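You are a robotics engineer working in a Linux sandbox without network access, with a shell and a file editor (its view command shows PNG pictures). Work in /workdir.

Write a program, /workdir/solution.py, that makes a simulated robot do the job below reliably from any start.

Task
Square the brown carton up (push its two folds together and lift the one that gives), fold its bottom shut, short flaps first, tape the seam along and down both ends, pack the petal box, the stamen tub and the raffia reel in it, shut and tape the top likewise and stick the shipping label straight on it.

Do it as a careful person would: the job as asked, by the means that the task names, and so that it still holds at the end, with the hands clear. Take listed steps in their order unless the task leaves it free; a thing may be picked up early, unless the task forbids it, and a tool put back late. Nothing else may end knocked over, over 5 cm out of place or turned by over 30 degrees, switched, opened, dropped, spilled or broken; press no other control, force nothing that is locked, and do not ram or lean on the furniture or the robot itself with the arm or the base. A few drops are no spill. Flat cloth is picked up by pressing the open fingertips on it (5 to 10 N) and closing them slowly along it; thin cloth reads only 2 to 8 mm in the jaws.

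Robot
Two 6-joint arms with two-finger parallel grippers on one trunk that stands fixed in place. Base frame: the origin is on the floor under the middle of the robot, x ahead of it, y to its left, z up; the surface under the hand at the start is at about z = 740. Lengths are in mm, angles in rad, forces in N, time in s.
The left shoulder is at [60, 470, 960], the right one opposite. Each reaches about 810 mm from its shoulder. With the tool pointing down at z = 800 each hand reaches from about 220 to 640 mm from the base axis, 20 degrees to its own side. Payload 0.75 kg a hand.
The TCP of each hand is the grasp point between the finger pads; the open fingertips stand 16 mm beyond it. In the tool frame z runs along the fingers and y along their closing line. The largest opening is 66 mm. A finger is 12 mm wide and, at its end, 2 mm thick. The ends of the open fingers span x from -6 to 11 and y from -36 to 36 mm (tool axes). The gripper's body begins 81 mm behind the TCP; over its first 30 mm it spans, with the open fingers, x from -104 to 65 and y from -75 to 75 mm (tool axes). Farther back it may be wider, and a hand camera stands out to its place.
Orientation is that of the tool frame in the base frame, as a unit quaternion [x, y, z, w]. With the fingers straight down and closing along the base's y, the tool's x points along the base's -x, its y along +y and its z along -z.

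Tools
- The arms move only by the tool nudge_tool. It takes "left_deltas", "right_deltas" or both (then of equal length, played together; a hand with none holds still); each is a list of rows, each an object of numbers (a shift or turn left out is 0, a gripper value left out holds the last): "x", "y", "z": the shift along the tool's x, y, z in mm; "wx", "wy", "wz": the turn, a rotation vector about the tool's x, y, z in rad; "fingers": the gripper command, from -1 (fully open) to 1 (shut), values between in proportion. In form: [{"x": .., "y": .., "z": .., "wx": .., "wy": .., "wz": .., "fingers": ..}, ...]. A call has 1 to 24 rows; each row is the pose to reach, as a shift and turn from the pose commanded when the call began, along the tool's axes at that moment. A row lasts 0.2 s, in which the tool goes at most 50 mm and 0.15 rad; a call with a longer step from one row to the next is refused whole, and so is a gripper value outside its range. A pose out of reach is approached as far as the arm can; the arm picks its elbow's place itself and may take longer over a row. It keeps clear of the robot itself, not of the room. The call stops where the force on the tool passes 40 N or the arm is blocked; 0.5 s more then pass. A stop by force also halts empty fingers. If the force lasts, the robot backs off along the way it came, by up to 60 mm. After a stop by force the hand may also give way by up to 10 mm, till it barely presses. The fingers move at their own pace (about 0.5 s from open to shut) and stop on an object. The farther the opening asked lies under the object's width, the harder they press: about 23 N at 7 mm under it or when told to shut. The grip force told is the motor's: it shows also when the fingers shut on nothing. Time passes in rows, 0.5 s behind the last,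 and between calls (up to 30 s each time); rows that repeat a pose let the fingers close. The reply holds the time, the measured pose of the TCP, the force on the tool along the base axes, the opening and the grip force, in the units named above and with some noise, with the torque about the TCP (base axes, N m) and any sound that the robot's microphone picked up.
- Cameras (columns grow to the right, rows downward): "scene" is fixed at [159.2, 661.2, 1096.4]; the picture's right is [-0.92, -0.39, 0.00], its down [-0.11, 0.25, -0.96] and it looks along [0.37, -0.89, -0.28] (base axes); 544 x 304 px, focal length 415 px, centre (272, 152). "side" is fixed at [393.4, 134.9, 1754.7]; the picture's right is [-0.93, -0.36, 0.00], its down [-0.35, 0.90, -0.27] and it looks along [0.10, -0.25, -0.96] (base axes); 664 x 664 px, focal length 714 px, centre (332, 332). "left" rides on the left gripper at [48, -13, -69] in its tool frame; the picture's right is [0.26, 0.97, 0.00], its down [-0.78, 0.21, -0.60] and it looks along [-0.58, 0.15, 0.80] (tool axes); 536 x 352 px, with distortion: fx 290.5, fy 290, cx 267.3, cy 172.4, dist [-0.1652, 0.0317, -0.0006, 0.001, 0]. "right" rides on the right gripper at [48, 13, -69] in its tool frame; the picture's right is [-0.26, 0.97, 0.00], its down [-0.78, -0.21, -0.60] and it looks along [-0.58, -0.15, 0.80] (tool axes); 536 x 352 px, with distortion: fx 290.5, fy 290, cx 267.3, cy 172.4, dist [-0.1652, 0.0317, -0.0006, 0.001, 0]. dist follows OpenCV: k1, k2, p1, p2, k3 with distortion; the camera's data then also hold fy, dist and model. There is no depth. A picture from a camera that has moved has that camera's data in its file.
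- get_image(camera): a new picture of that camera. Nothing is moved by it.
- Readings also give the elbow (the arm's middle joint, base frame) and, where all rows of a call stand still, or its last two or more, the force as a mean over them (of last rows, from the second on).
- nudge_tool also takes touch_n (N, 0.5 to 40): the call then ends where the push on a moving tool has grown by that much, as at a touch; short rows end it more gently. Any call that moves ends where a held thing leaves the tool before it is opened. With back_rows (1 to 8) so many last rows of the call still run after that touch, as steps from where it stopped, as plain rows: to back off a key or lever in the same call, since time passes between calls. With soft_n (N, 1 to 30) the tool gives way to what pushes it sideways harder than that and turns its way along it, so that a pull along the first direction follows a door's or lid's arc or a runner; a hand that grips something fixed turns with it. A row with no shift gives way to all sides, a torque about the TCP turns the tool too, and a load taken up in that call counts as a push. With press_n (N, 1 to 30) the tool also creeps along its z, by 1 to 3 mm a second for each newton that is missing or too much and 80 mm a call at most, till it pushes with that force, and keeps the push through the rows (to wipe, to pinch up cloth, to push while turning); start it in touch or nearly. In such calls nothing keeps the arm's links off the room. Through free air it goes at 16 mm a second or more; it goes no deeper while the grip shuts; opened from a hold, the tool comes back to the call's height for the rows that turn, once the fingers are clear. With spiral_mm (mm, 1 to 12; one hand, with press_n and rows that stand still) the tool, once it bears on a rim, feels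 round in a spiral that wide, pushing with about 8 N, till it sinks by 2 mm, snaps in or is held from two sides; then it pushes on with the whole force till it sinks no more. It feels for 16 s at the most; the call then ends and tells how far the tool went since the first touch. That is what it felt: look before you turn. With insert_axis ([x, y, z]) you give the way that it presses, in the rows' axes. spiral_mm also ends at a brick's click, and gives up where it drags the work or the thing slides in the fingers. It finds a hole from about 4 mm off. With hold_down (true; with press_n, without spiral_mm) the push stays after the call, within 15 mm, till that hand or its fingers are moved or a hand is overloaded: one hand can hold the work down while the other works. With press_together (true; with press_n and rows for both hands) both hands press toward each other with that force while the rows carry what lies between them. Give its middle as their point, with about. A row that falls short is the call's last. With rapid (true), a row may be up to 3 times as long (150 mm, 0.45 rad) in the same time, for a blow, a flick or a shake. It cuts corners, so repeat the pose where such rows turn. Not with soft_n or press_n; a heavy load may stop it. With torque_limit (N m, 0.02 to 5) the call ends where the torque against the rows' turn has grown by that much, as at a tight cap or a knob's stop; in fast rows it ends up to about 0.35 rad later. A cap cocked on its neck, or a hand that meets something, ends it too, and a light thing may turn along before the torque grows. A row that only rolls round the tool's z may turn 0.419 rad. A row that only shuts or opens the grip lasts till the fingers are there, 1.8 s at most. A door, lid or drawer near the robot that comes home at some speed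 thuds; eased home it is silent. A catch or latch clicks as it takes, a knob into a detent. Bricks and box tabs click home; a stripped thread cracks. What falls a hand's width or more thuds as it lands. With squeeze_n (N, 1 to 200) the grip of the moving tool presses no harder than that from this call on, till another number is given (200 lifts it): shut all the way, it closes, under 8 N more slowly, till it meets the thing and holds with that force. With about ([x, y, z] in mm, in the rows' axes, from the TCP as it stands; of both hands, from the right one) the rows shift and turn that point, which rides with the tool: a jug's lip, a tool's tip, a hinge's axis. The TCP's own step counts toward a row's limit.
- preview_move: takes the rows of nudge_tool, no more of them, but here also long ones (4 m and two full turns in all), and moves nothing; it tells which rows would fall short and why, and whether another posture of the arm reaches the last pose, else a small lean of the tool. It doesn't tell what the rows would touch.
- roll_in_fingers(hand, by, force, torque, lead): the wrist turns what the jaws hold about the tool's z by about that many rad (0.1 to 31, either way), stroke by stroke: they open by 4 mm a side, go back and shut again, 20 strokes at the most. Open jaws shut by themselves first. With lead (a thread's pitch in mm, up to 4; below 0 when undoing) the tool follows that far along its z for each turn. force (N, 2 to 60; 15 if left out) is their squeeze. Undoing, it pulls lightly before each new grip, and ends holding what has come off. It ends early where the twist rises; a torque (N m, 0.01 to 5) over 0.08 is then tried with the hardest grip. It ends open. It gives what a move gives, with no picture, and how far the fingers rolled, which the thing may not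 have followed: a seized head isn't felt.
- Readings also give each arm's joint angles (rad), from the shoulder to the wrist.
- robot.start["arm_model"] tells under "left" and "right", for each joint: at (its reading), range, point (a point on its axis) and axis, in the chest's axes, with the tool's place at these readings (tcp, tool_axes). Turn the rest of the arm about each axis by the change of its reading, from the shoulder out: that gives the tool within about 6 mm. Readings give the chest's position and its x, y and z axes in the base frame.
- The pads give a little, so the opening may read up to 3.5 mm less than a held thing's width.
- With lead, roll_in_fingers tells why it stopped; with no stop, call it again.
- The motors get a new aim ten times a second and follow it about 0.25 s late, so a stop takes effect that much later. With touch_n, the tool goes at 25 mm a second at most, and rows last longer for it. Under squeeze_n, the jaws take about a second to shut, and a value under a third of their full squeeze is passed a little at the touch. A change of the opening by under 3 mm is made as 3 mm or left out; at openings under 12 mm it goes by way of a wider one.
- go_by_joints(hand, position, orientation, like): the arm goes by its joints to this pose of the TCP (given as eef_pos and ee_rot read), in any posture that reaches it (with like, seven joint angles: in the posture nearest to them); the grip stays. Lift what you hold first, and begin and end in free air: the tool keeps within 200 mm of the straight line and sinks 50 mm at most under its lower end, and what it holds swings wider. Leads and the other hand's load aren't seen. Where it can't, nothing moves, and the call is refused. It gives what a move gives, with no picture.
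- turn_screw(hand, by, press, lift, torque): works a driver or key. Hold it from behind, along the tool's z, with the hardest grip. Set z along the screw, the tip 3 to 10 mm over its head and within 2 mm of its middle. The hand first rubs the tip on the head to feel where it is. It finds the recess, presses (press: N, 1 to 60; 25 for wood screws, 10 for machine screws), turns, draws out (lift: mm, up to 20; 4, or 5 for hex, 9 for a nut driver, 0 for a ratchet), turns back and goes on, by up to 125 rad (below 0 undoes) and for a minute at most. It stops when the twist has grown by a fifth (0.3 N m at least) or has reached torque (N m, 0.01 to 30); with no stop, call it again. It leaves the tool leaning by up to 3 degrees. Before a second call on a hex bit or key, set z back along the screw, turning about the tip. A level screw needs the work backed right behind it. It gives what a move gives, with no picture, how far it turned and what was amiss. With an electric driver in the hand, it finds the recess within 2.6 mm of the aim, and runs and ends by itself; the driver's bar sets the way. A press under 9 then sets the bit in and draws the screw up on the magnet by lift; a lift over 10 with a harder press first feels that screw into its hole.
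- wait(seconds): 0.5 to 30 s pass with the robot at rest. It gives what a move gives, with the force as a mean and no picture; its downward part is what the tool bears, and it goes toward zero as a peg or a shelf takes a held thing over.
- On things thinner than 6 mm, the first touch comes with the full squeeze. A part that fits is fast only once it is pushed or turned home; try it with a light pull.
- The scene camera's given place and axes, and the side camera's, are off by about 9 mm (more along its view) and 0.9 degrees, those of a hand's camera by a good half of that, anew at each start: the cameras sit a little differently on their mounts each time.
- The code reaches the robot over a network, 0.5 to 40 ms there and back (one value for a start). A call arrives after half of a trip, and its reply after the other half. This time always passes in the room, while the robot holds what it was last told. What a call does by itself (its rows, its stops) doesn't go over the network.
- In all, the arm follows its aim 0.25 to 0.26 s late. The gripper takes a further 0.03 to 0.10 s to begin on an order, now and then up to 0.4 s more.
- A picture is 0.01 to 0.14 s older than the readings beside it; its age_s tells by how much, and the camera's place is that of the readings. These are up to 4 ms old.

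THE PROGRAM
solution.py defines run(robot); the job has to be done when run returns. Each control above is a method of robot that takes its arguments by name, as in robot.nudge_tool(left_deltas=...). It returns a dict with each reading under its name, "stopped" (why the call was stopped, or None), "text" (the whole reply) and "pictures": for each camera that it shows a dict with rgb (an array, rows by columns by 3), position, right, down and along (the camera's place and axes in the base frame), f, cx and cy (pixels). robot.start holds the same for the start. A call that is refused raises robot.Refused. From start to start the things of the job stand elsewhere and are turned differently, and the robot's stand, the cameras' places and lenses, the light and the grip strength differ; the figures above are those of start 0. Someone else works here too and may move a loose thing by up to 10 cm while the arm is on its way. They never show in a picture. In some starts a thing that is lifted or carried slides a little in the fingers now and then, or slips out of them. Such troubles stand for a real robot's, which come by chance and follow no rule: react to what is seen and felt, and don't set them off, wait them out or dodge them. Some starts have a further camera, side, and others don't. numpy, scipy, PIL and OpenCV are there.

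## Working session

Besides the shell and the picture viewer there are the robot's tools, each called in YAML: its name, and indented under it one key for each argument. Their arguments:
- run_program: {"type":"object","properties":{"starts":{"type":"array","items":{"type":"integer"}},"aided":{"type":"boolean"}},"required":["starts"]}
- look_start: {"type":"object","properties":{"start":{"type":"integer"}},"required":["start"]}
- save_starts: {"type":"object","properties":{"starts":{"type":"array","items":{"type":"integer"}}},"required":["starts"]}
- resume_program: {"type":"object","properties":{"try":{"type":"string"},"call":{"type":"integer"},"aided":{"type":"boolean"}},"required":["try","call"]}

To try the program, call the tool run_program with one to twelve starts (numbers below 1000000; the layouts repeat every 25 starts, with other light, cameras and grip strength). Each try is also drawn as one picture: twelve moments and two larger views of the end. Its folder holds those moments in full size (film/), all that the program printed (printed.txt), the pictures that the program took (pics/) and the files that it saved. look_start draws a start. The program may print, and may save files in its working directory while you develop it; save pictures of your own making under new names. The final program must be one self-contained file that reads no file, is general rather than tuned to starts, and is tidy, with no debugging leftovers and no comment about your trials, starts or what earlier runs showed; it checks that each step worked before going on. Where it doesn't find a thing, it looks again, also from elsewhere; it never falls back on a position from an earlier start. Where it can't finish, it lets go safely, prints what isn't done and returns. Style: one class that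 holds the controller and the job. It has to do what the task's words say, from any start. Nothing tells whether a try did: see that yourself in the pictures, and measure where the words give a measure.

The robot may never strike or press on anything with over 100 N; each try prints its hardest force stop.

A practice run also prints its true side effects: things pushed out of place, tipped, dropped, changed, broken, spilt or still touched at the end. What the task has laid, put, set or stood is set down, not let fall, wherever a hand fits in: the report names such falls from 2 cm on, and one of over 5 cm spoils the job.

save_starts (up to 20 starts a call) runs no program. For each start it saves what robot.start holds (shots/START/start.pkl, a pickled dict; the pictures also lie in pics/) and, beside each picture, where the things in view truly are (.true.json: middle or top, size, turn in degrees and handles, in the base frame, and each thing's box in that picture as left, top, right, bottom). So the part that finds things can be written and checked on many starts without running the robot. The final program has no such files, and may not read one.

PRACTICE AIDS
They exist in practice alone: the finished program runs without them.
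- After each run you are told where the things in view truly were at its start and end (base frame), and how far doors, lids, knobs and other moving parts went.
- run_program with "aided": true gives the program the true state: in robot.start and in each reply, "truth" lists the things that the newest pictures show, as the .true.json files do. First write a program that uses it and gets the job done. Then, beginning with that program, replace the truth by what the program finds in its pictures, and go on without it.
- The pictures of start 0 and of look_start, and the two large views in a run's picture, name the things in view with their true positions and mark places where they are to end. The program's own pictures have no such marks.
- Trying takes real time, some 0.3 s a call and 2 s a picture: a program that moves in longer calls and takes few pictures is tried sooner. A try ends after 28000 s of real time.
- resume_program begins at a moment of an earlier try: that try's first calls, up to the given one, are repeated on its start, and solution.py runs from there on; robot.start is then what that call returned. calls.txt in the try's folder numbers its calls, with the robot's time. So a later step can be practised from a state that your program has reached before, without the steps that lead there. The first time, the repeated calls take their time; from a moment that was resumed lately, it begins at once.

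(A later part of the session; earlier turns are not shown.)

```bash
cd /workdir; sed -n 520,1040p solution.py
```

```text
    def nudge(self, hands, rows, **options):
        def delta(hand, state):
            (p0, R0), (p, R) = self.command[hand], state['command']
            return dict(zip(('x', 'y', 'z', 'wx', 'wy', 'wz', 'fingers'), map(float, (*(p - p0) @ R0, *rotvec(R0.T @ R), state['grip']))))

        return self.call('nudge_tool', **{hand + '_deltas': [delta(hand, row[hand]) for row in rows] for hand in hands}, **options)

    def move(self, left=None, right=None, step=35.0, turn=7.0, **options):
        """Moves one or both hands through waypoints; a thing that parts from fingers that aren't shut is no reason to stop."""
        ways = {hand: way if isinstance(way, list) else [way] for hand, way in zip(HANDS, (left, right)) if way is not None}
        hands, rows = set(ways), self.rows(ways, step, turn)
        while rows := list(self.paced(rows)):
            reply = self.nudge(hands, rows[:24], **options)
            parted = re.search(r'row (\d+) \((\w+) hand\): the held thing left', reply['text'])
            if parted and rows[int(parted[1]) - 1][parted[2]]['grip'] != SHUT:
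                hands = set(HANDS)
                del rows[:int(parted[1]) - 1]
                continue
            for hand in hands:
                for key, value in rows[:24][-1][hand].items():
                    getattr(self, key)[hand] = value
            self.check_stop(reply, *hands)
            del rows[:24]

    def check_stop(self, reply, *hands):
        if reply['stopped'] or 'out of reach' in reply['text']:
            for hand in hands:
                self.slack[hand], self.push[hand] = np.zeros(6), np.zeros(3)
            self.anchor(*hands)
            raise RuntimeError('an arm was stopped on its way')

    def both(self, way, **options):
        self.move(**{hand: [poses[hand] for poses in way] for hand in HANDS}, **options)

    def set_grip(self, hand, grip, squeeze=FIRM):
        if grip != self.grip[hand]:
            self.move(**{hand: [(None, None, grip)] * 3}, squeeze_n=squeeze)

    def settle(self, within, **goals):
        """Moves through free air and makes up for what the soft joints fall short by."""
        self.move(**goals, step=10)
        for _ in range(4):
            self.anchor(*goals)
            if all(np.linalg.norm(self.aim[hand][0] - goal[0]) < within for hand, goal in goals.items()):
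                return
            self.move(**goals, step=10)

    def back_off(self, hand, distance, grip=None, rise=0.0):
        """Lets go and draws the hand back along its fingers, then up."""
        self.push[hand] = np.zeros(3)
        p, R = self.aim[hand]
        if distance:
            p, _ = self.within_reach(hand, p - distance * R[:, 2], R)
        self.move(**{hand: [(None, None, grip)] * (0 if grip is None else 3) + [(p, R), self.within_reach(hand, p + rise * UP, R)]}, step=20)
        self.anchor(hand)

    def let_go(self, *hands):
        """After a mishap: sets down what the hands hold and takes them away."""
        for hand in hands:
            self.push[hand] = np.zeros(3)
            self.anchor(hand)
            with contextlib.suppress(RuntimeError):
                if hand == 'right' and self.holds(hand) and not self.holds(hand, 35):
                    self.move(right=(self.aim[hand][0] + 40 * UP,))
                    self.return_gun()
                elif self.holds(hand, 1):
                    self.lower(hand, self.aim[hand][0][2] - TABLE, 8)
            with contextlib.suppress(RuntimeError):
                self.back_off(hand, 75, jaws(min(self.opening(hand) + 30, 66)), max(CLEAR_HEIGHT - self.aim[hand][0][2], 20))
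        for hand in hands:
            with contextlib.suppress(RuntimeError):
                self.park(hand)

    def recover(self, why, *hands):
        print(f'Trying again because {why}.')
        self.let_go(*hands)

    def persist(self, step, look=None, tries=5):
        """Runs a step; after a mishap the hands let go, there is a new look, and it is begun again."""
        for _ in range(tries - 1):
            try:
                return step()
            except RuntimeError as why:
                self.recover(why, *HANDS)
                if look:
                    look()
        return step()

    # ------------------------------------------------------------ seeing

    def view(self, hand):
        """A picture of a hand's camera, freed of distortion, as brightness and two colour ratios."""
        picture = self.call('get_image', camera=hand)['pictures'][hand]
        lens = np.array([[picture['f'], 0, picture['cx']], [0, picture['fy'], picture['cy']], [0, 0, 1]])
        ideal = np.array([[FOCAL, 0, CENTRE[0]], [0, FOCAL, CENTRE[1]], [0, 0, 1]])
        grid = cv2.initUndistortRectifyMap(lens, np.asarray(picture['dist']), None, ideal, CANVAS, cv2.CV_32FC1)
        rgb = cv2.remap(cv2.GaussianBlur(picture['rgb'].astype(np.float32), (0, 0), 0.7), *grid, cv2.INTER_LINEAR)
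        free = np.ones(CANVAS[::-1], np.float32)
        for wedge in FINGERS:
            cv2.fillPoly(free, [np.array(wedge, np.int32)], 0)
        free = free[:, ::int(-MIRROR[hand])] * (cv2.remap(np.ones(picture['rgb'].shape[:2], np.float32), *grid, cv2.INTER_LINEAR) > 0.99)
        light, logs = rgb.mean(2), np.log(rgb + 4)
        q = self.read_joints(hand)
        p, R = forward(hand, q)
        axes = np.column_stack([picture['right'], picture['down'], picture['along']])
        return dict(hand=hand, joints=q, mount=((picture['position'] - p) @ R, R.T @ axes), light=light,
                    tone=logs[..., ::2] - logs[..., 1:2], free=free)

    def camera(self, view, error=None):
        """The true place and axes of the camera that took a view."""
        error = self.error[view['hand']] if error is None else error
        p, R = forward(view['hand'], view['joints'] + error[:6])
        return p + error[6:9] + R @ (view['mount'][0] + error[9:12]), R @ view['mount'][1] @ rotmat(error[12:15])

    @staticmethod
    def aim_camera(hand, place, target, spin):
        """The tool pose that has the camera at a place with the target in the gap between the fingers."""
        R = frame(target - place, [-sin(spin), cos(spin), 0]) @ rx(-10) @ CAMERA_AXES[hand].T
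        return place - R @ CAMERA_PLACE[hand], R

    def look_from(self, hand, place, target):
        """Takes a view from a place, with the hand spun as little as its reach allows."""
        for nearer, spin in itertools.product(range(0, 300, 30), sorted(range(-90, 91, 15), key=abs)):
            at = place + nearer * unit(SHOULDER[hand] - place)
            pose = self.aim_camera(hand, at, target, heading(place - SHOULDER[hand]) + spin)
            if self.ease(hand, [pose], USUAL) > 0.1:
                break
        self.set_grip(hand, OPEN)
        self.travel(hand, *pose)
        self.call('wait', seconds=0.5)
        return self.view(hand)

    def learn_table_tone(self, views):
        """Takes the table's colour as the reference for a camera, which cancels its colour cast."""
        hand, tones = views[0]['hand'], []
        for view in views:
            x, y, _ = np.moveaxis(unproject(self.camera(view), GRID, TABLE), -1, 0)
            tone, light = view['tone'][::4, ::4], view['light'][::4, ::4]
            tones.append(tone[(view['free'][::4, ::4] > 0) & (light > 45) & (light < 140) & (x > 380) & (x < 680)
                              & (y > -650) & (y < 400) & (np.abs(tone - (-0.07, 0)).max(2) < 0.18)])
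        self.table_tone[hand] = np.median(np.concatenate(tones), 0)

    def shows(self, view, colour):
        """Per pixel, from 0 to 1, how much it has the colour of a thing."""
        red, blue = np.moveaxis(view['tone'] - self.table_tone[view['hand']], -1, 0)
        card = np.clip(np.minimum((red - blue) / 0.66, -blue / 0.3), 0, 1)
        if colour == 'table':
            return (np.hypot(red, blue) < 0.08).astype(np.float32)
        warm = {'card': card, 'warm': (red - blue) / 0.8, 'vivid': red - blue - 0.35, 'red': (red + blue) / 0.6,
                'red or amber': np.maximum((red + blue) / 0.6, (-blue - 0.7) / 0.35)}
        if colour in warm:
            return np.clip(warm[colour], 0, 1).astype(np.float32)
        table = (np.hypot(red, blue) < 0.05) & (view['light'] > 35) & (view['light'] < 160) & (view['free'] > 0)
        bright = view['light'] / (np.median(view['light'][table]) if table.any() else 90) - 1.2
        pale, pink = np.clip(np.minimum(bright, 2 - 2.5 * card), 0, 1), np.clip(np.minimum(red + blue - 0.07, red - 0.07) / 0.12, 0, 1)
        return (np.maximum(pink, 0.75 * pale) if colour == 'pink' else pale * (1 - pink)).astype(np.float32)

    @staticmethod
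    def clear(view, colour):
        """The pixels that are free of the fingers and light enough to tell a colour by."""
        return view['free'] * (view['light'] > (30 if colour in ('white', 'pink', 'table') else 8))

    def on_floor(self, camera, pixels):
        """Which pixels look past the table's near edge at the floor, which has the colour of card."""
        return unproject(camera, pixels, TABLE)[..., 0] < self.edge

    def fit(self, views, colour, scene, guess, spread, reaches):
        """Fits the outline of a model to the views; `scene(x)` gives its solids and the cameras.

        Returns the parameters, and how many outline points lie on an edge and how many don't.
        """
        guess, spread, size = np.asarray(guess, float), np.asarray(spread, float), len(guess)
        maps, x = [(self.shows(view, colour), self.clear(view, colour)) for view in views], np.zeros(size)
        for reach in reaches:
            solids, cameras = scene(guess + x * spread)
            sights, misses, in_view = [], [], 0
            for camera, (inside, clear) in zip(cameras, maps):
                marks = outline(camera, solids)
                if len(marks):
                    pixels = locate(camera, solids, marks)
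                    offsets = find_edges(inside, clear, pixels, marks[:, 3:], reach)
                    beyond = pixels + 4 * marks[:, 3:]
                    in_view += np.sum((sample(clear, beyond[:, None])[:, 0] > 0.99) & (np.isfinite(offsets) | ~self.on_floor(camera, beyond)))
                    marks = marks[np.isfinite(offsets)]
                    misses += list(offsets[np.isfinite(offsets)])
                sights.append(marks)

            def across(at):
                solids, cameras = scene(guess + at * spread)
                return np.concatenate([(locate(camera, solids, marks) * marks[:, 3:]).sum(1) for camera, marks in zip(cameras, sights)])

            here, misses, change = across(x), np.array(misses), np.zeros(size)
            slope = np.column_stack([(across(x + 0.01 * e) - here) / 0.01 for e in np.eye(size)])
            for scale in (0.6, 0.4, 0.3, 0.2, 0.2):
                weight = 0.5 / (1 + ((misses - slope @ change) / max(scale * reach, 0.8)) ** 2) ** 2 / max(reach / 6, 1)
                normal = slope.T * weight @ slope + np.eye(size)
                change = np.linalg.solve(normal, slope.T * weight @ misses - x)
            x = x + change
        hits = int(np.sum(np.abs(misses - slope @ change) < 2.5))
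        return guess + x * spread, hits, max(in_view - hits, 0)

    def cover(self, views, colour):
        """A function that tells how well solids cover a colour in the views."""
        cameras = [self.camera(view) for view in views]
        evidence = [((2 * self.shows(view, colour) - 1) * self.clear(view, colour))[::4, ::4] for view in views]
        for seen, camera in zip(evidence, cameras):
            seen[self.on_floor(camera, GRID) & (seen > 0)] = 0
        return lambda solids: sum(seen[silhouette(camera, solids)].sum() for seen, camera in zip(evidence, cameras))

    def match(self, views, colour, model, guesses, spread):
        """Slides and turns a model till it covers the colour best, then fits its outline."""
        cameras, covered = [self.camera(view) for view in views], self.cover(views, colour)

        def cover(x):
            return covered(model(x))

        def climb(x):
            for strides in np.multiply.outer((1.5, 0.7, 0.3), np.diag(spread)[:3]):
                for _ in range(8):
                    x, before = max([x, *(x + strides), *(x - strides)], key=cover), x
                    if x is before:
                        break
            return x

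        guesses = np.array(guesses, float, ndmin=2)
        fits = [self.fit(views, colour, lambda at: (model(at), cameras), x, spread, (25, 18, 12, 8, 5, 4))
                for x in (max(map(climb, guesses), key=cover), max(guesses, key=cover))]
        x, hits, misses = max(fits, key=lambda fit: fit[1] - fit[2] / 2)
        return x, hits, misses

    def measure(self, views, colour, model, guesses, spread, least=0.6):
        """The parameters of a model that matches the views; None if its outline has under `least` hits for a miss."""
        x, hits, misses = self.match(views, colour, model, guesses, spread)
        return x if hits > least * misses and hits > 15 else None

    def unmoved(self, hands, colour, model, last, spread):
        """A last look from where the hands are; tells whether a thing is still where it was measured."""
        at = self.measure([self.view(hand) for hand in hands], colour, model, last, spread)
        return at is not None and np.linalg.norm((at - last)[:2]) < 14 and abs(at[2] - last[2]) < 5

    def plan_view(self, views, colour, height):
        """The views laid onto a level plane: a grid of places, and the colour's share there (nan where unseen)."""
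        grid = np.stack([*np.meshgrid(np.arange(150, 800, CELL), np.arange(-800, 600, CELL), indexing='ij')], -1)
        points = np.concatenate([grid, np.full_like(grid[..., :1], height)], -1)
        total, count = 0, 0
        for view in views:
            pixels = project(self.camera(view), points)
            seen = sample(self.clear(view, colour), pixels) > 0.99
            total, count = total + seen * sample(self.shows(view, colour), pixels), count + seen
        return grid, np.where(count > 0, total / np.maximum(count, 1), np.nan)

    def spot(self, views, colour, solids, height, yaws, where):
        """The place and turn, among those `where` allows, at which a shape has its colour with none round it, and how well."""
        grid, share = self.plan_view(views, colour, TABLE + height)
        evidence, best = np.nan_to_num(2 * share - 1).astype(np.float32), (-np.inf,)
        reach = int(np.hypot(solids[..., 0], solids[..., 1]).max() / CELL) + 8
        for yaw in yaws:
            inside = np.zeros((2 * reach + 1,) * 2, np.uint8)
            for corners in np.round(16 * ((solids @ rz(yaw).T)[..., 1::-1] / CELL + reach)).astype(np.int32):
                cv2.fillConvexPoly(inside, cv2.convexHull(corners), 1, shift=4)
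            ring = cv2.dilate(inside, cv2.getStructuringElement(cv2.MORPH_ELLIPSE, (11, 11))) - inside
            score = cv2.filter2D(evidence, -1, (inside / inside.sum() - ring / ring.sum()).astype(np.float32) / 2, borderType=cv2.BORDER_CONSTANT)
            score[~where(*np.moveaxis(grid, -1, 0))] = -np.inf
            if score.max() > best[0]:
                best = score.max(), np.r_[grid.reshape(-1, 2)[score.argmax()], yaw]
        return best[::-1]

    def spot_flat_carton(self, views):
        half = vec(HINGE[0] + FLAP, (LENGTH + WIDTH) / 2, 0)
        (x, y, yaw), _ = self.spot(views, 'card', block(-half, half)[None], 10, range(-45, 46, 5), lambda x, y: x > 330)
        return vec(x, y, yaw) + rz(yaw)[:, 1] * WIDTH / 2

    def calibrate(self):
        """Finds the flat carton and, from many views of it, each arm's joint offsets and camera mount."""
        self.park('left')
        views = []
        for place in (vec(250, -150, 1200), vec(250, -350, 1200)):
            self.travel('right', *self.aim_camera('right', place, vec(480, place[1], TABLE), 0))
            views.append(self.view('right'))
        self.learn_table_tone(views)
        rough = self.spot_flat_carton(views)
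        middle, _ = lying_pose(*rough, 2)
        for hand, stations in SURVEY.items():
            for *place, spin in stations:
                pose = self.aim_camera(hand, vec(*place), middle, spin)
                if self.ease(hand, [pose], USUAL) > 0.05:
                    self.travel(hand, *pose)
                    self.call('wait', seconds=0.5)
                    views.append(self.view(hand))
            self.park(hand)
            self.learn_table_tone([view for view in views if view['hand'] == hand])
        self.learn_errors(views, rough)
        self.find_edge(views)

    def find_edge(self, views):
        """Finds the table's near edge, which runs along y."""
        grid, share = self.plan_view(views, 'table', TABLE)
        table = np.nan_to_num(share[:75, 75:275]).mean(1)
        self.edge = grid[4 + np.convolve(table, [1, 1, 1, 1, -1, -1, -1, -1], 'valid').argmax(), 0, 0]

    def learn_errors(self, views, rough):
        def scene(x):
            errors = dict(zip(HANDS, (x[:15], x[15:30])))
            return lying_solids((*x[30:], 2)), [self.camera(view, errors[view['hand']]) for view in views]

        x, hits, misses = self.fit(views, 'card', scene, np.r_[np.zeros(30), rough], np.r_[ERROR_SPREAD, ERROR_SPREAD, 50, 50, 10],
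                                   (50, 50, 35, 25, 16, 10, 6, 4, 3, 3))
        self.error = dict(zip(HANDS, (x[:15], x[15:30])))
        self.anchor(*HANDS)
        self.lying = np.r_[x[30:], 2.0]
        if hits < misses:
            raise RuntimeError('the flat carton is not to be found')

    # ------------------------------------------------------------ finding and moving the loose things

    def sight_as(self, form, name, views, radius):
        """The share of a form's outline that is found in the views near where a thing was last seen, and its place."""
        colour, solids, (length, _, _, height), _ = form
        last = self.things[name]
        taken = [(*carton[:2], 90) for carton in self.carton_prisms()] + [(*self.things['label'][:2], 50)] * (name in GOODS)

        def where(x, y):
            return np.all([np.hypot(x - last[0], y - last[1]) < radius, *(np.hypot(x - a, y - b) > size for a, b, size in taken)], 0)

        yaws = range(-180, 180, 10) if name == 'tape gun' else range(-90, 90, 10) if length else [0]
        at, score = self.spot(views, colour, solids, height, yaws, where)
        if score < 0.4:
            return 0, None
        at, hits, misses = self.match(views, colour, lambda at: placed(solids, *at), [at, np.r_[at[:2], last[2]]], (6, 6, 5))
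        return hits / (hits + misses) if hits > 15 else 0, at

    def sight(self, name, views, radius):
        """Measures a thing in the views and tells whether it is there; one that has been handled may have toppled."""
        form = self.forms[name]
        if name in self.handled and name in TOPPLED and len(views) > 1:
            form = THINGS[name]
            (share, at), toppled = (self.sight_as(forms[name], name, views, radius) for forms in (THINGS, TOPPLED))
            if toppled[0] > share + 0.1:
                (share, at), form = toppled, TOPPLED[name]
        else:
            share, at = self.sight_as(form, name, views, radius)
        if share > 0.38:
            self.things[name], self.forms[name] = at, form
        return share > 0.38

    def look_at(self, hand, x, y, side=0.0, height=320.0):
        target = vec(x, y, TABLE + 30)
        return self.look_from(hand, target + rz(heading(SHOULDER[hand] - target) + side) @ vec(110, 0, height), target)

    def scan(self, hand):
        """Views of the table on a hand's side of the carton."""
        x, y = self.middle
        return [self.look_at(hand, x + ahead, y + aside, 0, 400) for ahead, aside in SCANS[hand]]

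    def find(self, hand, name):
        """Looks for a thing where it was last seen, then all over that side of the table."""
        for sides in ((-40, 40), (0, 80), (-80, 20)):
            solids = THINGS[name].solids
            x, y, _ = placed((solids.min((0, 1)) + solids.max((0, 1))) / 2, *self.things[name])
            if self.sight(name, [self.look_at(hand, x, y, side) for side in sides], 130):
                return
            self.sight(name, self.scan(hand), 500)
        raise RuntimeError(f'the {name} is not to be found')

    def fixtures(self):
        """Prisms round the tape gun and the label feeder."""
        return np.array([(*placed([x, y, 0], *self.things[name])[:2], self.things[name][2] + yaw, *size, TABLE + height)
                         for name in self.things for x, y, yaw, *size, height in FIXTURES.get(name, ())])

    def carton_prisms(self):
        """A prism round the carton, unless it is flat."""
        if self.lying is None:
            return [(*self.box[:3], END + 4, SIDE + 4, 0, self.rim + FLAP * cos(self.box[4:].min()))]
        middle, _ = lying_pose(*self.lying)
        return [(*middle[:2], self.lying[2], HINGE[0] + FLAP, END + SIDE * cos(self.lying[3]), 0, 2 * middle[2] - TABLE)] * int(self.lying[3] > 20)

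    def prism(self, name, at):
        *size, height = self.forms[name].prism
        return *at, *size, TABLE + height

    def prisms(self, without=None):
        """What stands about, and last the table: rows of place, turn, half length, half width, rounding and top."""
        goods = [self.prism(name, at) for name, at in self.things.items() if name in self.loose and name != without]
        return np.array([*goods, *self.carton_prisms(), *self.fixtures(), *PLATFORM, (0, 0, 0, 999, 999, 0, TABLE - 10)])

    @staticmethod
    def room(balls, prisms):
        """The least distance between balls (place and radius) and upright prisms."""
        x, y, yaw, length, width, rounding, top = prisms.T
        dx, dy = balls[:, :1] - x, balls[:, 1:2] - y
        beyond = np.abs([dx * cos(yaw) + dy * sin(yaw), dy * cos(yaw) - dx * sin(yaw)]) - np.array([length, width])[:, None]
        return (np.hypot(np.maximum(np.hypot(*np.maximum(beyond, 0)) - rounding, 0), np.maximum(balls[:, 2:3] - top, 0)) - balls[:, 3:]).min()

    def arm_balls(self, hand, p, R, opening=66):
        """Balls that fill the hand and the near half of the forearm."""
        q, balls = self.solve(hand, p, R, USUAL), HAND_BALLS.copy()
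        balls[:, 1] -= np.sign(balls[:, 1]) * (balls[:, 2] > -70) * (66 - opening) / 2
        balls[:, :3] = p + balls[:, :3] @ R.T
        if q is None:
            return balls
        elbow, wrist = chain(hand, q)[2][2:4]
        return np.r_[balls, [(*(wrist + share * (elbow - wrist)), 33) for share in (0.12, 0.25, 0.38, 0.5)]]

    def grip_way(self, hand, name, at, azimuth, tilt):
        """From high up, by a place where the camera sees a thing between the fingers, to the grip on it."""
        p, R = vec(*at[:2], TABLE + self.forms[name].grip), tool(azimuth, tilt)
        before = p - 95 * R[:, 2]
        return [(vec(*(before + 35 * unit(SHOULDER[hand] - before))[:2], CLEAR_HEIGHT), R), (before, R), (p, R)]

    def is_long(self, name):
        """Whether a thing has a length that the fingers must close across."""
        return self.forms[name].prism[0] > 0

    def best_grip(self, hand, name, at, tilts):
        """How good (up to 1) the best grip on a thing at a place is for reach and room, and its azimuth and tilt."""
        prisms, best = self.prisms(name), (-np.inf, None, None)
        azimuths = at[2] + np.array([0, 180]) if self.is_long(name) else heading(vec(*at[:2], 0) - SHOULDER[hand]) + np.arange(-120, 121, 20)
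        for azimuth, tilt in itertools.product(sorted(azimuths, key=lambda a: abs(wrap(a - 40 * MIRROR[hand]))), tilts):
            way = self.grip_way(hand, name, at, azimuth, tilt)
            places = [a[0] + share * (b[0] - a[0]) for a, b in zip(way, way[1:]) for share in (0.35, 0.7, 1)]
            worth = min(self.ease(hand, way, USUAL) / 0.3, 1)
            if worth > best[0]:
                worth = min(worth, self.room(np.concatenate([self.arm_balls(hand, p, way[0][1]) for p in places]), prisms) / 20)
            if worth > best[0]:
                best = worth, azimuth, tilt
            if best[0] >= 1:
                break
        return best

    def pick(self, hand, name, tilts):
        """Takes a thing after a last look at it and lifts it a little; returns the grip's azimuth and tilt, or None."""
        worth, azimuth, tilt = self.best_grip(hand, name, self.things[name], tilts)
        if worth < 0:
            return None
        planned = self.things[name]
        way = self.grip_way(hand, name, planned, azimuth, tilt)
        self.set_grip(hand, OPEN)
        self.travel(hand, *way[0])
        self.move(**{hand: way[1]})
        self.settle(2, **{hand: way[1]})
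        share, at = self.sight_as(self.forms[name], name, [self.view(hand)], 40)
        if at is not None and np.linalg.norm((at - planned)[:2]) < (15 if share > 0.38 else 10):
            self.things[name] = at
            azimuth += wrap(at[2] - azimuth, 180) * self.is_long(name)
            p, R = self.grip_way(hand, name, at, azimuth, tilt)[2]
            self.settle(1.5, **{hand: (p - 60 * R[:, 2], R)})
            self.handled.add(name)
            self.move(**{hand: (p, R)}, step=12)
            self.set_grip(hand, SHUT, GENTLE)
            self.move(**{hand: (p + 25 * UP, R)}, step=10)
            if self.holds(hand):
                return azimuth, tilt
        self.set_grip(hand, OPEN)
        self.move(**{hand: way[1::-1]})
        return None

    def set_down(self, hand, p, R):
        """Lowers what a hand holds to where it should rest and on till it does, and lets go."""
        self.settle(2, **{hand: (p + 14 * UP, R)})
        self.lower(hand, 28)
        self.set_grip(hand, OPEN)

    def body(self, name, at):
        """Balls that cover the ground under one of the goods."""
        length, width, rounding, _ = self.forms[name].prism
        return np.c_[placed([[share * (length - width), 0, 20] for share in (-1, 0, 1)], *at), np.full(3, 1.3 * width + rounding)]

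    def free_places(self, name, near):
        """Places on the table, nearest first, where a thing would stand well clear of the rest."""
        x, y = self.middle
        places = itertools.product(np.arange(self.edge + 40, x + 60, 20), np.arange(-30, y + 520, 20), range(-90, 90, 30) if self.is_long(name) else [0])
        for at in sorted(places, key=lambda at: np.hypot(*np.subtract(at[:2], near))):
            body = self.body(name, at)
            if (body[:, 0] - body[:, 3]).min() > self.edge + 10 and self.room(body, self.prisms(name)[:-1]) > 20:
                yield vec(*at)

    def plan_shift(self, name, near, worth):
        """How good the left hand's best way is to move a thing to a free place, the place, and the hand's tilt.

        `worth(place)` tells how well, up to 1, a place will do.
        """
        grips = [(min(self.best_grip('left', name, self.things[name], [tilt])[0], 0.8), tilt) for tilt in LEFT_TILTS]
        best = (0.0, None, None)
        for at in self.free_places(name, near):
            most = worth(at)
            for good, tilt in grips:
                if min(good, most) > best[0]:
                    good = min(good, most, self.best_grip('left', name, at, [tilt])[0])
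                    best = (good, at, tilt) if good > best[0] else best
            if best[0] >= max(grips)[0]:
                break
        return best

    def shift(self, name, at, tilt):
        """The left hand moves a thing to a place."""
        if self.pick('left', name, [tilt]) is None:
            return
        way = self.grip_way('left', name, at, self.best_grip('left', name, at, [tilt])[1], tilt)
        (start, axes), (p, R) = self.aim['left'], way[2]
        self.move(left=(start + 70 * UP - 20 * axes[:, 2], axes), step=25)
        self.travel('left', p + 95 * UP - 20 * R[:, 2], R)
        self.move(left=(p + 25 * UP, R), step=25)
        if not self.holds('left'):
            raise RuntimeError(f'the {name} slipped out of the fingers')
        self.set_down('left', p, R)
        self.things[name] = at
        self.move(left=way[1::-1])

    def survey(self):
        """Finds the things on either side of the carton and settles where it will be worked on."""
        x, y = self.middle = self.lying[:2]
        self.work = vec(max(self.edge + 100, 410), -135)
        self.things = {'label': vec(x + 110, y + 290, 0), 'tape gun': vec(x + 110, y - 400, 0),
                       **{name: vec(x - 30, y + 300, 0) for name in GOODS}}
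        for hand, names in (('right', ['tape gun']), ('left', ['label', *GOODS])):
            views = self.scan(hand)
            for name in names:
                if not self.sight(name, views, 330):
                    self.find(hand, name)
            self.park(hand)
        self.flip_place = vec(self.work[0], np.clip(self.things['tape gun'][1] + 300, -200, -140))
```

```bash
cd /workdir; sed -n 1040,1560p solution.py
```

```text
        self.flip_place = vec(self.work[0], np.clip(self.things['tape gun'][1] + 300, -200, -140))

    def leeway(self, name, at, lying):
        """How far one of the goods at a place is from the ground that the carton and the hands need."""
        x, y, yaw, _ = lying
        ground = np.array([(*placed([0, -WIDTH / 2, 0], x, y, yaw)[:2], yaw, HINGE[0] + FLAP, (LENGTH + WIDTH) / 2, 25, 999),
                           (*self.work, 0, 0, 0, 170, 999), (*self.standing_place(), 0, 0, 0, 165, 999),
                           (*self.flip_place + (-30, 150), 0, 45, 55, 0, 999)])
        hand = np.concatenate([self.arm_balls('left', *self.folds(lying, 0, 2, 12, rise)['left'][:2], 0) for rise in (0, 30)])
        return min(self.room(self.body(name, at), ground), self.room(hand, np.array([self.prism(name, at)])) - 8)

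    def clear_goods(self):
        """Moves aside those of the goods that are in the way."""
        lying = np.r_[self.squaring_place(), self.lying[2:]]
        for _ in range(6):
            plans = [(*self.plan_shift(name, self.things[name][:2], lambda at: self.leeway(name, at, lying) / 15), name)
                     for name in GOODS if self.leeway(name, self.things[name], lying) < 0]
            good, at, tilt, name = max(plans, key=lambda plan: plan[0], default=(0, None, None, None))
            if good <= 0:
                break
            self.shift(name, at, tilt)
            self.find('left', name)
        self.park('left')

    def find_goods(self):
        self.park('right')
        for name in self.loose:
            self.find('left', name)

    # ------------------------------------------------------------ squaring the carton up

    def find_tube(self):
        """Measures the carton as it lies, flat or opened."""
        for _ in range(3):
            x, y, yaw, _ = self.lying
            middle, _ = lying_pose(x, y, yaw, 50)
            views = [self.look_from('left', vec(280, middle[1] / 2 + 190, 1130), middle),
                     self.look_from('right', vec(270, middle[1] - 80, 1200), middle)]
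            guesses = [(x, y, yaw, corner) for corner in (2, 25, 50, 72)] + [(*self.spot_flat_carton(views), 2)]
            lying = self.measure(views, 'card', lying_solids, guesses, (30, 30, 10, 15), 1.1)
            if lying is not None:
                self.lying = lying
                return
            self.lying[:3] = guesses[-1][:3]
        raise RuntimeError('the carton is not to be found')

    def fold_room(self, place):
        """By how many mm the hands would reach the folds, clear of the gun and the feeder, if the carton lay at a place."""
        lying, fixtures = np.r_[place, self.lying[2:]], self.fixtures()
        away = place + rz(lying[2])[:2, 1] * LENGTH / 2 - SHOULDER['left'][:2]
        spare = min(FOLD_REACH - np.linalg.norm(away), place[0] - max(self.edge + 95, 375)) * 0.7
        if spare < -30:
            return spare
        poses = self.folds(lying, 0, 2, 12, 2)
        rim = placed([(x, y, 5) for x in (-140, 140) for y in np.linspace(-290, 145, 12)], *lying[:3])
        return min(spare, self.room(np.c_[rim, np.zeros(len(rim))], fixtures),
                   *(self.room(self.arm_balls(hand, *poses[hand][:2], 0), fixtures) - 3 * (hand == 'right') for hand in HANDS))

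    def squaring_place(self):
        """Where the carton is best squared: where it lies, if that will do."""
        if self.fold_room(self.lying[:2]) >= 0:
            return self.lying[:2]
        shifts = np.array(list(itertools.product(range(-120, 81, 10), range(-80, 141, 10))), float)
        return self.lying[:2] + max(shifts, key=lambda by: min(self.fold_room(self.lying[:2] + by), 12) - np.linalg.norm(by) / 25)

    def drag_carton(self, place):
        """The right hand's fingertips press on the flat carton and slide it to a place."""
        def way(tilt):
            R = tool(np.clip(heading(start - SHOULDER['right'][:2]), yaw - 45, yaw + 45), tilt)
            return [(*by_tip(placed([0, -40, 2 * CARD + rise], *xy, yaw), R), OPEN) for xy, rise in ((start, 120), (start, 25), (start, 0), (place, 0))]

        start, yaw = self.lying[:2], self.lying[2]
        (high, near, down, there), posture = self.easiest('right', map(way, (0, 15, 30, 45)), 0.1)
        self.travel('right', *high[:2], posture)
        self.settle(2, right=near)
        self.push['right'] = -10 * UP
        self.move(right=down, step=6)
        self.push['right'] = np.r_[6 * unit(place - start), -10]
        self.move(right=there, step=8)
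        self.back_off('right', 0, None, 120)

    @staticmethod
    def fold_pose(hand, place, yaw, lean, across):
        """Shut fingers with the back of one finger's end at a place, leaning toward the carton and along its fold."""
        push, ahead = MIRROR[hand] * rz(yaw)[:, 1], rz(yaw)[:, 0]
        z = unit(push * np.tan(np.radians(lean)) + ahead * np.tan(np.radians(across)) - UP)
        R = frame(z, np.cross(rz(yaw)[:, 1], z))
        return *by_tip(place + UP * 6 * abs(R[2, 0]) - 2 * push, R), SHUT

    def folds(self, lying, front, end, back=0.0, rise=0.0):
        """The poses that hold the folds while the long wall stands at `front` degrees and the short one at `end`."""
        x, y, yaw, _ = lying
        left = rz(yaw)[:, 1]
        fold = vec(x, y, TABLE) + left * LENGTH / 2
        across = next((a for a in range(0, 50, 5) if all(
            self.solve('left', *self.fold_pose('left', fold + UP * z - 15 * left, yaw, 30, a)[:2], USUAL, 0.1) is not None for z in (0, 190))), 50)
        opened = min((front + end - 2) / 70, 1.0)
        ramps = 30 + 8 * opened, 24 + 11 * opened
        heights = LENGTH * sin(front) + 2.7 - 6 * min(front / 20, 1), WIDTH * sin(end) + 3 - 7 * opened
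        runs = 0, LENGTH * cos(front) + WIDTH * cos(end)
        return {hand: self.fold_pose(hand, fold - left * run - MIRROR[hand] * left * (CARD * sin(angle) + back) + UP * (height + rise),
                                     yaw, ramp, across * (hand == 'left'))
                for hand, ramp, height, run, angle in zip(HANDS, ramps, heights, runs, (front, end))}

    def squeeze(self, left, right, down=0.0):
        """Has the hands push the folds together; the left fingertips also bear down on the table."""
        along = rz(self.lying[2])[:, 1]
        self.push = {'left': -left * along - down * UP, 'right': right * along}

    def break_open(self, rise):
        """Pushes the flat carton's folds together and lifts the right one; tells whether it gives.

        The left fingertips stay down on the table, under the crease's middle, where they can't catch in it.
        """
        def poses(end, back):
            return {**self.folds(self.lying, 0, end, back, rise), 'left': self.folds(self.lying, 0, end, back, -3)['left']}

        force, spans = 0.0, []
        self.squeeze(0, 0, 6)
        self.move(**poses(2, 2))
        for end in (2, 2, 2, 2, 2, 4, 6, 8, 11, 14, 18, 22):
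            left, right = map(self.force, HANDS)
            felt = max((left - right) @ rz(self.lying[2])[:, 1] / 2, *np.linalg.norm([left, right], axis=1) - 9)
            before, force = force, np.clip(force + min(0.7 * (26 - 1.4 * max(end - 11, 0) - felt), 8), 0, 35)
            self.squeeze(min(before, force), force, 6)
            self.move(**poses(end, 0), step=5)
            spans.append(np.linalg.norm(np.subtract(*[p + 16 * R[:, 2] for p, R in map(self.pose, HANDS)])))
            if spans[-1] < LENGTH + WIDTH * cos(end) - 15:
                break
        return len(spans) == 12 and spans[-1] < spans[4] - 3

    def open_out(self, rise):
        """Opens the carton well past square, as its creases spring back, and lets it down again."""
        self.both([self.folds(self.lying, 0, 2, 12, 40), self.folds(self.lying, 0, 2, 10, 15)], step=20)
        self.settle(0.8, **self.folds(self.lying, 0, 2, 4, 2))
        if self.break_open(rise):
            for front, end, force in ((4, 24, 8), (12, 28, 5), (22, 34, 3), (30, 40, 2), (37, 48, 2), (43, 57, 2), (49, 63, 2), (54, 70, 2), (61, 78, 3)):
                self.squeeze(force, force)
                self.move(**self.folds(self.lying, front, end), step=12)
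            way = [(50, 68, -3, -3), (40, 58, -4, -5), (28, 56, -5, -6), (15, 65, -5, -6), (4, 73, -4, -4), (1, 74, 25)]
        else:
            self.move(**self.folds(self.lying, 0, 4), step=8)
            way = [(0, 2, 15, 2)]
        self.squeeze(0, 0)
        for station in way:
            self.move(**self.folds(self.lying, *station), step=12)
        self.move(**self.folds(self.lying, *way[-1][:2], 50, 130))
        self.anchor(*HANDS)

    def square(self):
        for attempt, rise in enumerate((0, 0, 0, -1.5, 1.5, 0, -1.5, 1.5)):
            place = self.squaring_place()
            if np.linalg.norm(place - self.lying[:2]) > 1:
                self.drag_carton(place)
            else:
                for hand, pose in self.folds(self.lying, 0, 2, 12, 170).items():
                    self.set_grip(hand, OPEN)
                    self.travel(hand, *pose[:2])
                if self.unmoved(HANDS, 'card', lying_solids, self.lying, (30, 30, 10, 1)) or attempt > 2:
                    self.open_out(rise)
            self.find_tube()
            if self.lying[3] > 40:
                return
        raise RuntimeError('the carton does not open')

    # ------------------------------------------------------------ standing the tube on its top flaps

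    def standing_place(self):
        return max(self.edge + 70, 405), -145

    def ways_up(self):
        """Ways to take the tube by its upper bottom flap and swing it, bottom up, to where `self.box` is.

        Their last two poses lead on to the place where it will be shut.
        """
        x, y, yaw, corner = self.lying
        start = vec(x, y, TABLE + CARD) + rz(yaw) @ vec(-HINGE[0], -WIDTH * cos(corner), WIDTH * sin(corner) + CARD / 2)
        end, last = self.on_box(self.hinge('right'), DOWN)[0], vec(*self.work, self.rim) - SIDE * rz(SEAM)[:, 1]
        for first, slant, early in itertools.product((15, 25, 35, 45), (10, 0, 20, 30, -8, -15, -22), (0, 0.25)):
            in_flap = frame([cos(slant), sin(slant), 0], [sin(slant), -cos(slant), 0])

            def held(hinge, facing, pitch):
                turn = rz(facing) @ ry(pitch)
                return hinge + turn @ vec(-50, 0, 0), turn @ in_flap

            p, R = held(start, yaw, 0)[0], held(start, yaw, first)[1]
            before = p - 68 * held(start, yaw, 0.6 * first)[1][:, 2]
            swing = [held(start + moved * (end - start) + rise * UP, yaw + turned * (TURNED - 90 - yaw), pitch)
                     for moved, rise, turned, pitch in ((0.1 + early, 110, early / 2, 42), (0.3 + early, 110, 0.2 + early, 58),
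                                                        (0.7 + early, 80, 0.6 + early, 75), (1, 45, 1, 91), (1, 30, 1, 91))]
            if self.room(self.arm_balls('right', before, R), PLATFORM) > 8:
                yield [(before + 120 * UP, R), (before, R, OPEN), (p, R), (p + 2.4 * first * UP, R), *swing,
                       held((end + last) / 2 + 22 * UP, (TURNED + SEAM) / 2 - 90, 91), held(last + 22 * UP, SEAM - 90, 91)]

    def take_tube(self):
        """The right hand pinches the lying tube's upper flap; returns the rest of its way."""
        for attempt in range(4):
            way, posture = self.easiest('right', self.ways_up())
            self.park('left')
            self.set_grip('right', OPEN)
            self.travel('right', *way[0], posture)
            if self.unmoved(['right'], 'card', lying_solids, self.lying, (30, 30, 10, 3)) or attempt:
                self.settle(2, right=way[1])
                self.move(right=way[2], step=12)
                (p, R), rise = way[2], way[3][0] - way[2][0]
                slack = 50 * np.tan(np.arcsin(-R[2, 2]))
                self.set_grip('right', jaws(CARD + slack + 4))
                self.move(right=[(p + share * rise, R, jaws(CARD + (1 - share) * slack)) for share in (0.15, 0.4)], step=5)
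                self.set_grip('right', SHUT)
                if self.holds('right', 1):
                    return way[3:-2]
                self.move(right=[(None, None, OPEN)] * 3 + [way[1], way[0]], step=20)
            self.find_tube()
        raise RuntimeError('the carton\'s flap is not to be had')

    def stand_up(self):
        """Stands the tube bottom up, unless a mishap has left it so; the right hand keeps hold of its flap."""
        if self.lying is None:
            return
        self.box = vec(*self.standing_place(), TURNED, 74, 0, 0, 0, 0)
        self.move(right=self.take_tube(), step=18, turn=5)
        self.anchor('right')
        if not (self.holds('right', 1) and self.lower('right', 40)):
            raise RuntimeError('the carton does not stand')
        self.lying = None

    def find_fallen_tube(self):
        """Finds the tube, lying or standing, after it has got away from the hand."""
        target = (lying_pose(*self.lying)[0] + vec(*self.standing_place(), TABLE + 100)) / 2
        views = [self.look_from(hand, target + 1.15 * place, target) for hand in HANDS for place in BOX_VIEWS[hand]]
        self.park(*HANDS)
        grid, share = self.plan_view(views, 'card', TABLE + 90)
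        inside = (np.nan_to_num(share) > 0.85) & (np.linalg.norm(grid - target[:2], axis=-1) < 300)
        middle = grid[inside].mean(0) if inside.any() else target[:2]
        lying = self.match(views, 'card', lying_solids, [(*(middle + 30 * rz(yaw)[:2, 1]), yaw, 70) for yaw in range(-75, 76, 25)], (30, 30, 10, 10))
        standing = self.match(views, 'card', self.box_solids, [(*middle, yaw, 72, 0, 0, 0, 0) for yaw in range(-50, 121, 20)], (25, 25, 8, 10, 3, 3, 3, 3))
        self.lying, self.box = (lying[0] if lying[1] - lying[2] > standing[1] - standing[2] else None), standing[0]

    def lower(self, hand, most, stride=4.0):
        """Lowers a hand till what it holds rests on something; tells whether it does."""
        p, R = self.aim[hand]
        lags = []
        for depth in np.arange(stride, most + stride, stride):
            self.move(**{hand: (p - depth * UP, R)})
            lags.append(self.lag(hand))
            if lags[-1] > min(lags) + 3.5:
                break
        self.move(**{hand: (self.aim[hand][0] + (lags[-1] - min(lags) - 1) * UP, R)})
        self.anchor(hand)
        return lags[-1] > min(lags) + 3.5

    @property
    def bottom_up(self):
        """Whether the carton stands on its open top flaps."""
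        return self.rim > TABLE + FLAP + HINGE[0]

    def box_solids(self, box):
        """The standing carton; `box` holds its place, turn and corner, and the flaps to the right, far, left and near."""
        below = np.full(4, 0.0 if self.bottom_up else 90.0)
        return vec(*box[:2], self.rim - HINGE[0]) + carton_plates(box[3], np.r_[box[4:], below]) @ rz(box[2]).T

    def find_box(self, hand):
        """Measures the standing carton and its upper flaps; if it isn't there, looks again from farther off."""
        middle, guesses = vec(*self.box[:2], self.rim - 30), [self.box]
        stiff = not self.bottom_up or self.box[4:].min() > 85
        spread = np.r_[25, 25, 8, 2 if stiff else 10, np.where(self.box[4:] > 85, 0.5, 12)]
        for away in (np.eye(3), 1.15 * rz(20), 1.15 * rz(-20)):
            views = [self.look_from(hand, middle + away @ place, middle) for place in BOX_VIEWS[hand]]
            box = self.measure(views, 'card', self.box_solids, guesses, spread, 1.1)
            if box is not None:
                self.box = box
                return
            guesses = [self.box + np.r_[0, 0, turn, np.zeros(5)] for turn in range(-80, 81, 20)]
        raise RuntimeError('the carton is not to be found')

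    def note_pinch(self):
        """Measures the carton and works out where the right hand holds its long flap."""
        if not self.holds('right', 1):
            raise RuntimeError('the carton slipped out of the fingers')
        self.find_box('left')
        p, R = self.aim['right']
        _, across, up = R[:, 1] @ rz(self.box[2])
        self.box[LONG_FLAP['right']] = np.degrees(np.arctan(-up / across))
        origin, turn, _ = self.on_box(self.hinge('right'), rx(-self.box[LONG_FLAP['right']]))
        self.pinch['right'] = (p - origin) @ turn, turn.T @ R

    def pinch_will_do(self):
        """Whether the right hand holds its flap well inside the edge and leaves the left hand room at the near end."""
        place, R = self.pinch['right']
        return 42 < place[2] < 68 and (place - 90 * R[:, 2])[0] > -24

    def carry_box(self, place, yaw):
        """The right hand brings the carton to a place by its long flap and keeps hold; open below, it is lifted."""
        lift = 22 * self.bottom_up
        for attempt in range(3):
            if self.holds('right', 1) and not self.pinch_will_do():
                self.back_off('right', 70, jaws(30), 60)
            if not self.holds('right', 1):
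                self.take_flap('right', 10, 58, tool(0, 15))
            start, way = self.box[:3].copy(), []
            if np.linalg.norm(start[:2] - place) < 12 + 4 * attempt and abs(start[2] - yaw) < 6:
                return
            for share in np.linspace(0, 1, 7):
                self.box[:3] = start + share * (vec(*place, yaw) - start)
                p, R, _ = self.flap_pinch('right', self.box[LONG_FLAP['right']])
                way.append((p + lift * UP, R))
            self.move(right=way, step=15, turn=5)
            self.anchor('right')
            if lift:
                self.lower('right', 30)
            self.note_pinch()
        raise RuntimeError('the carton does not follow the hand')

    # ------------------------------------------------------------ folding an end shut

    def on_box(self, place, R, grip=None):
        """A waypoint given in the carton's frame: from the middle of its rim, x along the seam."""
        turn = rz(self.box[2])
        return vec(*self.box[:2], self.rim) + turn @ place, turn @ R, grip

    def bear(self, hand, force):
        """Has the hand's next moves exert a force, given in the carton's frame."""
        self.push[hand] = rz(self.box[2]) @ force

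    def hinge(self, hand):
        """The middle of the hinge of the long flap on a hand's side."""
        return -MIRROR[hand] * vec(WIDTH * cos(self.box[3]), WIDTH * sin(self.box[3]) + CARD, 0) / 2

    def square_frame(self, hand):
        """Sets the carton's frame to where it will be once it has come square behind the wall that a hand holds."""
        before = self.hinge(hand)
        self.box[3] = 90
        self.box[:2] += (rz(self.box[2]) @ (before - self.hinge(hand)))[:2]

    def flap_pinch(self, hand, angle, back=0.0, grip=None):
        """The pose that holds the long flap on a hand's side while it is folded in by an angle."""
        turn, (place, R) = rx(-MIRROR[hand] * angle), self.pinch[hand]
        return self.on_box(self.hinge(hand) + turn @ (place - back * R[:, 2]), turn @ R, grip)

    def take_flap(self, hand, along, height, R):
        """Pinches the long flap on a hand's side."""
        for _ in range(3):
            self.find_box(hand)
            self.pinch[hand] = vec(along, 0, height), R
            angle = self.box[LONG_FLAP[hand]]
            p, axes, _ = self.flap_pinch(hand, angle, 65)
            self.hover(hand, p, axes, self.rim + 190)
            self.settle(2, **{hand: (p, axes, jaws(44))})
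            self.move(**{hand: self.flap_pinch(hand, angle)}, step=12)
            self.set_grip(hand, SHUT)
            if self.holds(hand, 1):
                return
            self.back_off(hand, 65, jaws(44), 90)
        raise RuntimeError('a long flap is not to be had')

    def on_short_flap(self, end, angle, across, R, gap=3.0):
        """Shut fingers on the far (1) or near (-1) short flap; they follow its arc and then go straight down.

        Returns the waypoint and the force that it takes.
        """
        inward, radius = vec(-end * cos(angle), 0, -sin(angle)), min(68, 58 / max(sin(angle), 0.1))
        place = vec(end * (END - radius * sin(angle)), across, radius * cos(angle) - CARD) - (gap + CARD / 2) * inward
        return self.on_box(*by_tip(place, R), SHUT), (1 + max(angle, 0) / 25) * inward

    def press_short_flap(self, hand, end, last, stance):
        """Folds a short flap in with a fingertip; `stance(angle)` tells where across it and with what axes.

        The other hand holds its long flap aside till the short one is past, and then against it, which squares an open tube.
        """
        start, other = self.box[SHORT_FLAP[end]], OTHER[hand]

        def guide(angle):
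            self.box[LONG_FLAP[other]] = np.interp(angle, (20, 40), (-5, 3 * self.bottom_up))
            return {other: self.flap_pinch(other, self.box[LONG_FLAP[other]])}

        self.move(**guide(start), step=6)
        (p, R, _), _ = self.on_short_flap(end, start, *stance(start), 30)
        self.hover(hand, p, R, self.rim + 170)
        self.settle(2, **{hand: (p, R, SHUT)})
        for angle in np.linspace(last, start + 8, int((last - start) / 15) + 1)[::-1]:
            waypoint, force = self.on_short_flap(end, angle, *stance(angle))
            self.bear(hand, force)
            self.move(**{hand: waypoint}, **guide(angle), step=8)
            if self.lag(hand) > 30 or self.force(hand)[2] > 28:
                raise RuntimeError('a short flap does not go down')

    def crease(self, end, across, R):
        """The left hand folds a short flap well in, so that it stays half down."""
        self.press_short_flap('left', end, 102, lambda angle: (across, R))
        self.push['left'] = np.zeros(3)
        way = [self.on_short_flap(end, angle, across, R, gap)[0] for angle, gap in ((75, 3), (50, 3), (35, 15))]
        p, R, _ = way[-1]
        self.move(left=way + [(p - 70 * R[:, 2] + 70 * UP, R)], step=20)
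        self.anchor('left')
        self.box[SHORT_FLAP[end]] = 48

    def hold_far_flap(self):
        """The right hand draws the far short flap over and keeps it down."""
        def stance(angle):
            share = np.clip((angle - 10) / 50, 0, 1)
            return 18 * share - 30, tool(90, 30 - 25 * share)

        self.press_short_flap('right', 1, 96, stance)

    def astride(self, y, z, roll, finger, opening=66.0, x=-74.0):
        """The left hand astride its long flap from the near end, by its inner (-1) or outer (1) fingertip."""
        R = tool(-5, 63, roll)
        place = vec(x, y, z) + (finger + 1) / 2 * opening * R[0, 1] * vec(1, 0, 0)
        return self.on_box(*by_tip(place, R, finger * (opening / 2 + 1)), jaws(opening))

    def on_long_flap(self, side, along, angle, R, gap=3.0):
        """Shut fingers on the outer face of the left (1) or right (-1) long flap."""
        place = vec(along, side * SIDE, 0) + rx(side * angle) @ vec(0, side * (CARD / 2 + gap), 68 - angle / 10)
        return self.on_box(*by_tip(place, R), SHUT)

    def press_long_flap(self, side, along, R, *stations):
        """The right hand folds a long flap in, through stations of angle and force."""
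        for angle, force in stations:
            self.bear('right', -force * vec(0, side * cos(angle), sin(angle)))
            self.move(right=self.on_long_flap(side, along, angle, R), step=8)

    def check_flat(self, hand):
        if self.lag(hand) > 12:
            raise RuntimeError('a long flap does not go down')

    def lean_left_flap(self):
        """The left hand's inner finger keeps the near flap down while the outer one leans the long flap over it."""
        self.set_grip('left', OPEN)
        for y, z, roll, opening, x, force in ((40, 56, 0, 66, -74, 0), (36, 25, 0, 66, -80, 3), (30, 1, 0, 66, -90, 8),
                                              (26, -3, 35, 66, -92, 13), (24, -4, 62, 66, -92, 16), (24, -4, 72, 56, -92, 16),
                                              (24, -4, 76, 45, -92, 16), (24, -4, 78, 34, -92, 16), (24, -4, 78, 23, -92, 15)):
            self.bear('left', -force * UP)
            self.move(left=self.astride(y, z, roll, -1, opening, x), step=8, turn=5)

    def flatten_left_flap(self):
        """The right hand takes the leaning flap over and presses it flat; the left one then holds it and its wall."""
        p, R = self.aim['right']
        self.push['right'] = np.zeros(3)
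        self.move(right=(p + 65 * UP, R), step=15)
        self.settle(2, right=self.on_long_flap(1, 30, 68, R, 22))
        self.press_long_flap(1, 30, R, (68, 4))
        self.push['left'] = np.zeros(3)
        self.move(left=[self.astride(24, 0, 78, -1, 30, -94), self.astride(24, 3, 78, -1, 32, -108), self.astride(24, 7, 78, -1, 32, -134)], step=8)
        self.press_long_flap(1, 30, R, (80, 7), (90, 14))
        self.check_flat('right')
        self.move(left=[self.astride(30, 45, 70, -1, 50, -125), self.astride(42, 45, -20, -1, 66, -80)], step=20)
        self.settle(2, left=self.astride(42, 14, -20, -1))
        self.move(left=self.astride(32, 13, -20, -1), step=6)
        self.bear('left', -16 * UP)
        self.move(left=self.astride(32, 6, -20, -1), step=4)
        self.back_off('right', 0, None, 150)

    def fold_right_flap(self):
        """The right hand pushes its long flap over, against the left hand's outer finger behind the other wall."""
        R = tool(90, 40)
        p, axes, _ = self.on_long_flap(-1, -42, self.box[LONG_FLAP['right']], R, 25)
        self.move(right=(p + (self.rim + 150 - p[2]) * UP, axes))
        self.settle(2, right=(p, axes))
        self.press_long_flap(-1, -42, R, (15, 2), (40, 3), (65, 6), (82, 9), (90, 13))
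        self.check_flat('right')

    def span_seam(self):
        """The left hand opens across the seam and holds both long flaps down."""
        self.bear('left', -14 * UP)
        self.move(left=[self.astride(28, 6, 4, -1, opening) for opening in (66, 55, 44, 33, 22, 11, 0, 0)]
                  + [self.astride(30, 6, -8, 1, opening) for opening in (0, 11, 22, 33, 44, 56, 56)], turn=5)
        self.bear('left', -24 * UP)
        self.move(left=self.astride(29, 6, 0, 1, 56), turn=4)
        self.back_off('right', 0, None, 150)
        self.check_flat('left')
        self.box[4:] = 90

    def stiffen(self):
        """Creases the short flap at the blunt corner, which keeps the tube square from then on."""
        if self.holds('right', 1):
            self.note_pinch()
        self.carry_box(self.standing_place(), TURNED)
        self.square_frame('right')
        self.crease(1, -71, tool(230, 58))
        self.box[3] = 80
        self.note_pinch()

    def fold_shut(self):
        """Folds the short flaps and then the long ones; the left hand ends holding the seam down."""
        self.carry_box(self.work, SEAM)
        self.square_frame('right')
        self.crease(-1, -58, tool(-35, 48))
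        self.take_flap('left', -88, 62, tool(0, 62))
        self.box[LONG_FLAP['right']] = -3
        self.back_off('right', 70, jaws(30), 60)
        self.square_frame('left')
        self.hold_far_flap()
        self.lean_left_flap()
        self.flatten_left_flap()
        self.fold_right_flap()
        self.span_seam()

    # ------------------------------------------------------------ taping

    def gun_grip(self, pitch=0.0, rise=0.0):
        """The right hand's pose at the handle of the gun where it lies."""
        return placed(GUN_GRIP + rise * UP, *self.gun), rz(self.gun[2]) @ ry(pitch) @ GUN_IN_HAND.T

    @staticmethod
    def held_gun(points, hold):
        """Points of the gun from the TCP, in the gun's nominal axes; `hold` tells how far it has slid and pivoted."""
        return (points - GUN_GRIP) @ ry(hold[3]).T + hold[:3]

    def roller_at(self, x, z, lean, y=0.0):
        """The right hand's pose that has the roller at a place on the carton, the handle leaning toward its near end.

        The gun is canted a little, which keeps the handle's end resting on the hand.
        """
        axes = rx(10) @ frame([0, -1, 0], [sin(lean), 0, -cos(lean)])
        return self.on_box(vec(x, y, z) - axes @ self.held_gun(ROLLER, self.hold), axes @ GUN_IN_HAND.T)

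    def carry_way(self):
        """The way of the gun from its place on the table to over the carton."""
        def hanging(place, share, pitch):
            return place, rz(self.gun[2] + share * (self.box[2] - 90 - self.gun[2])) @ ry(pitch) @ GUN_IN_HAND.T
```

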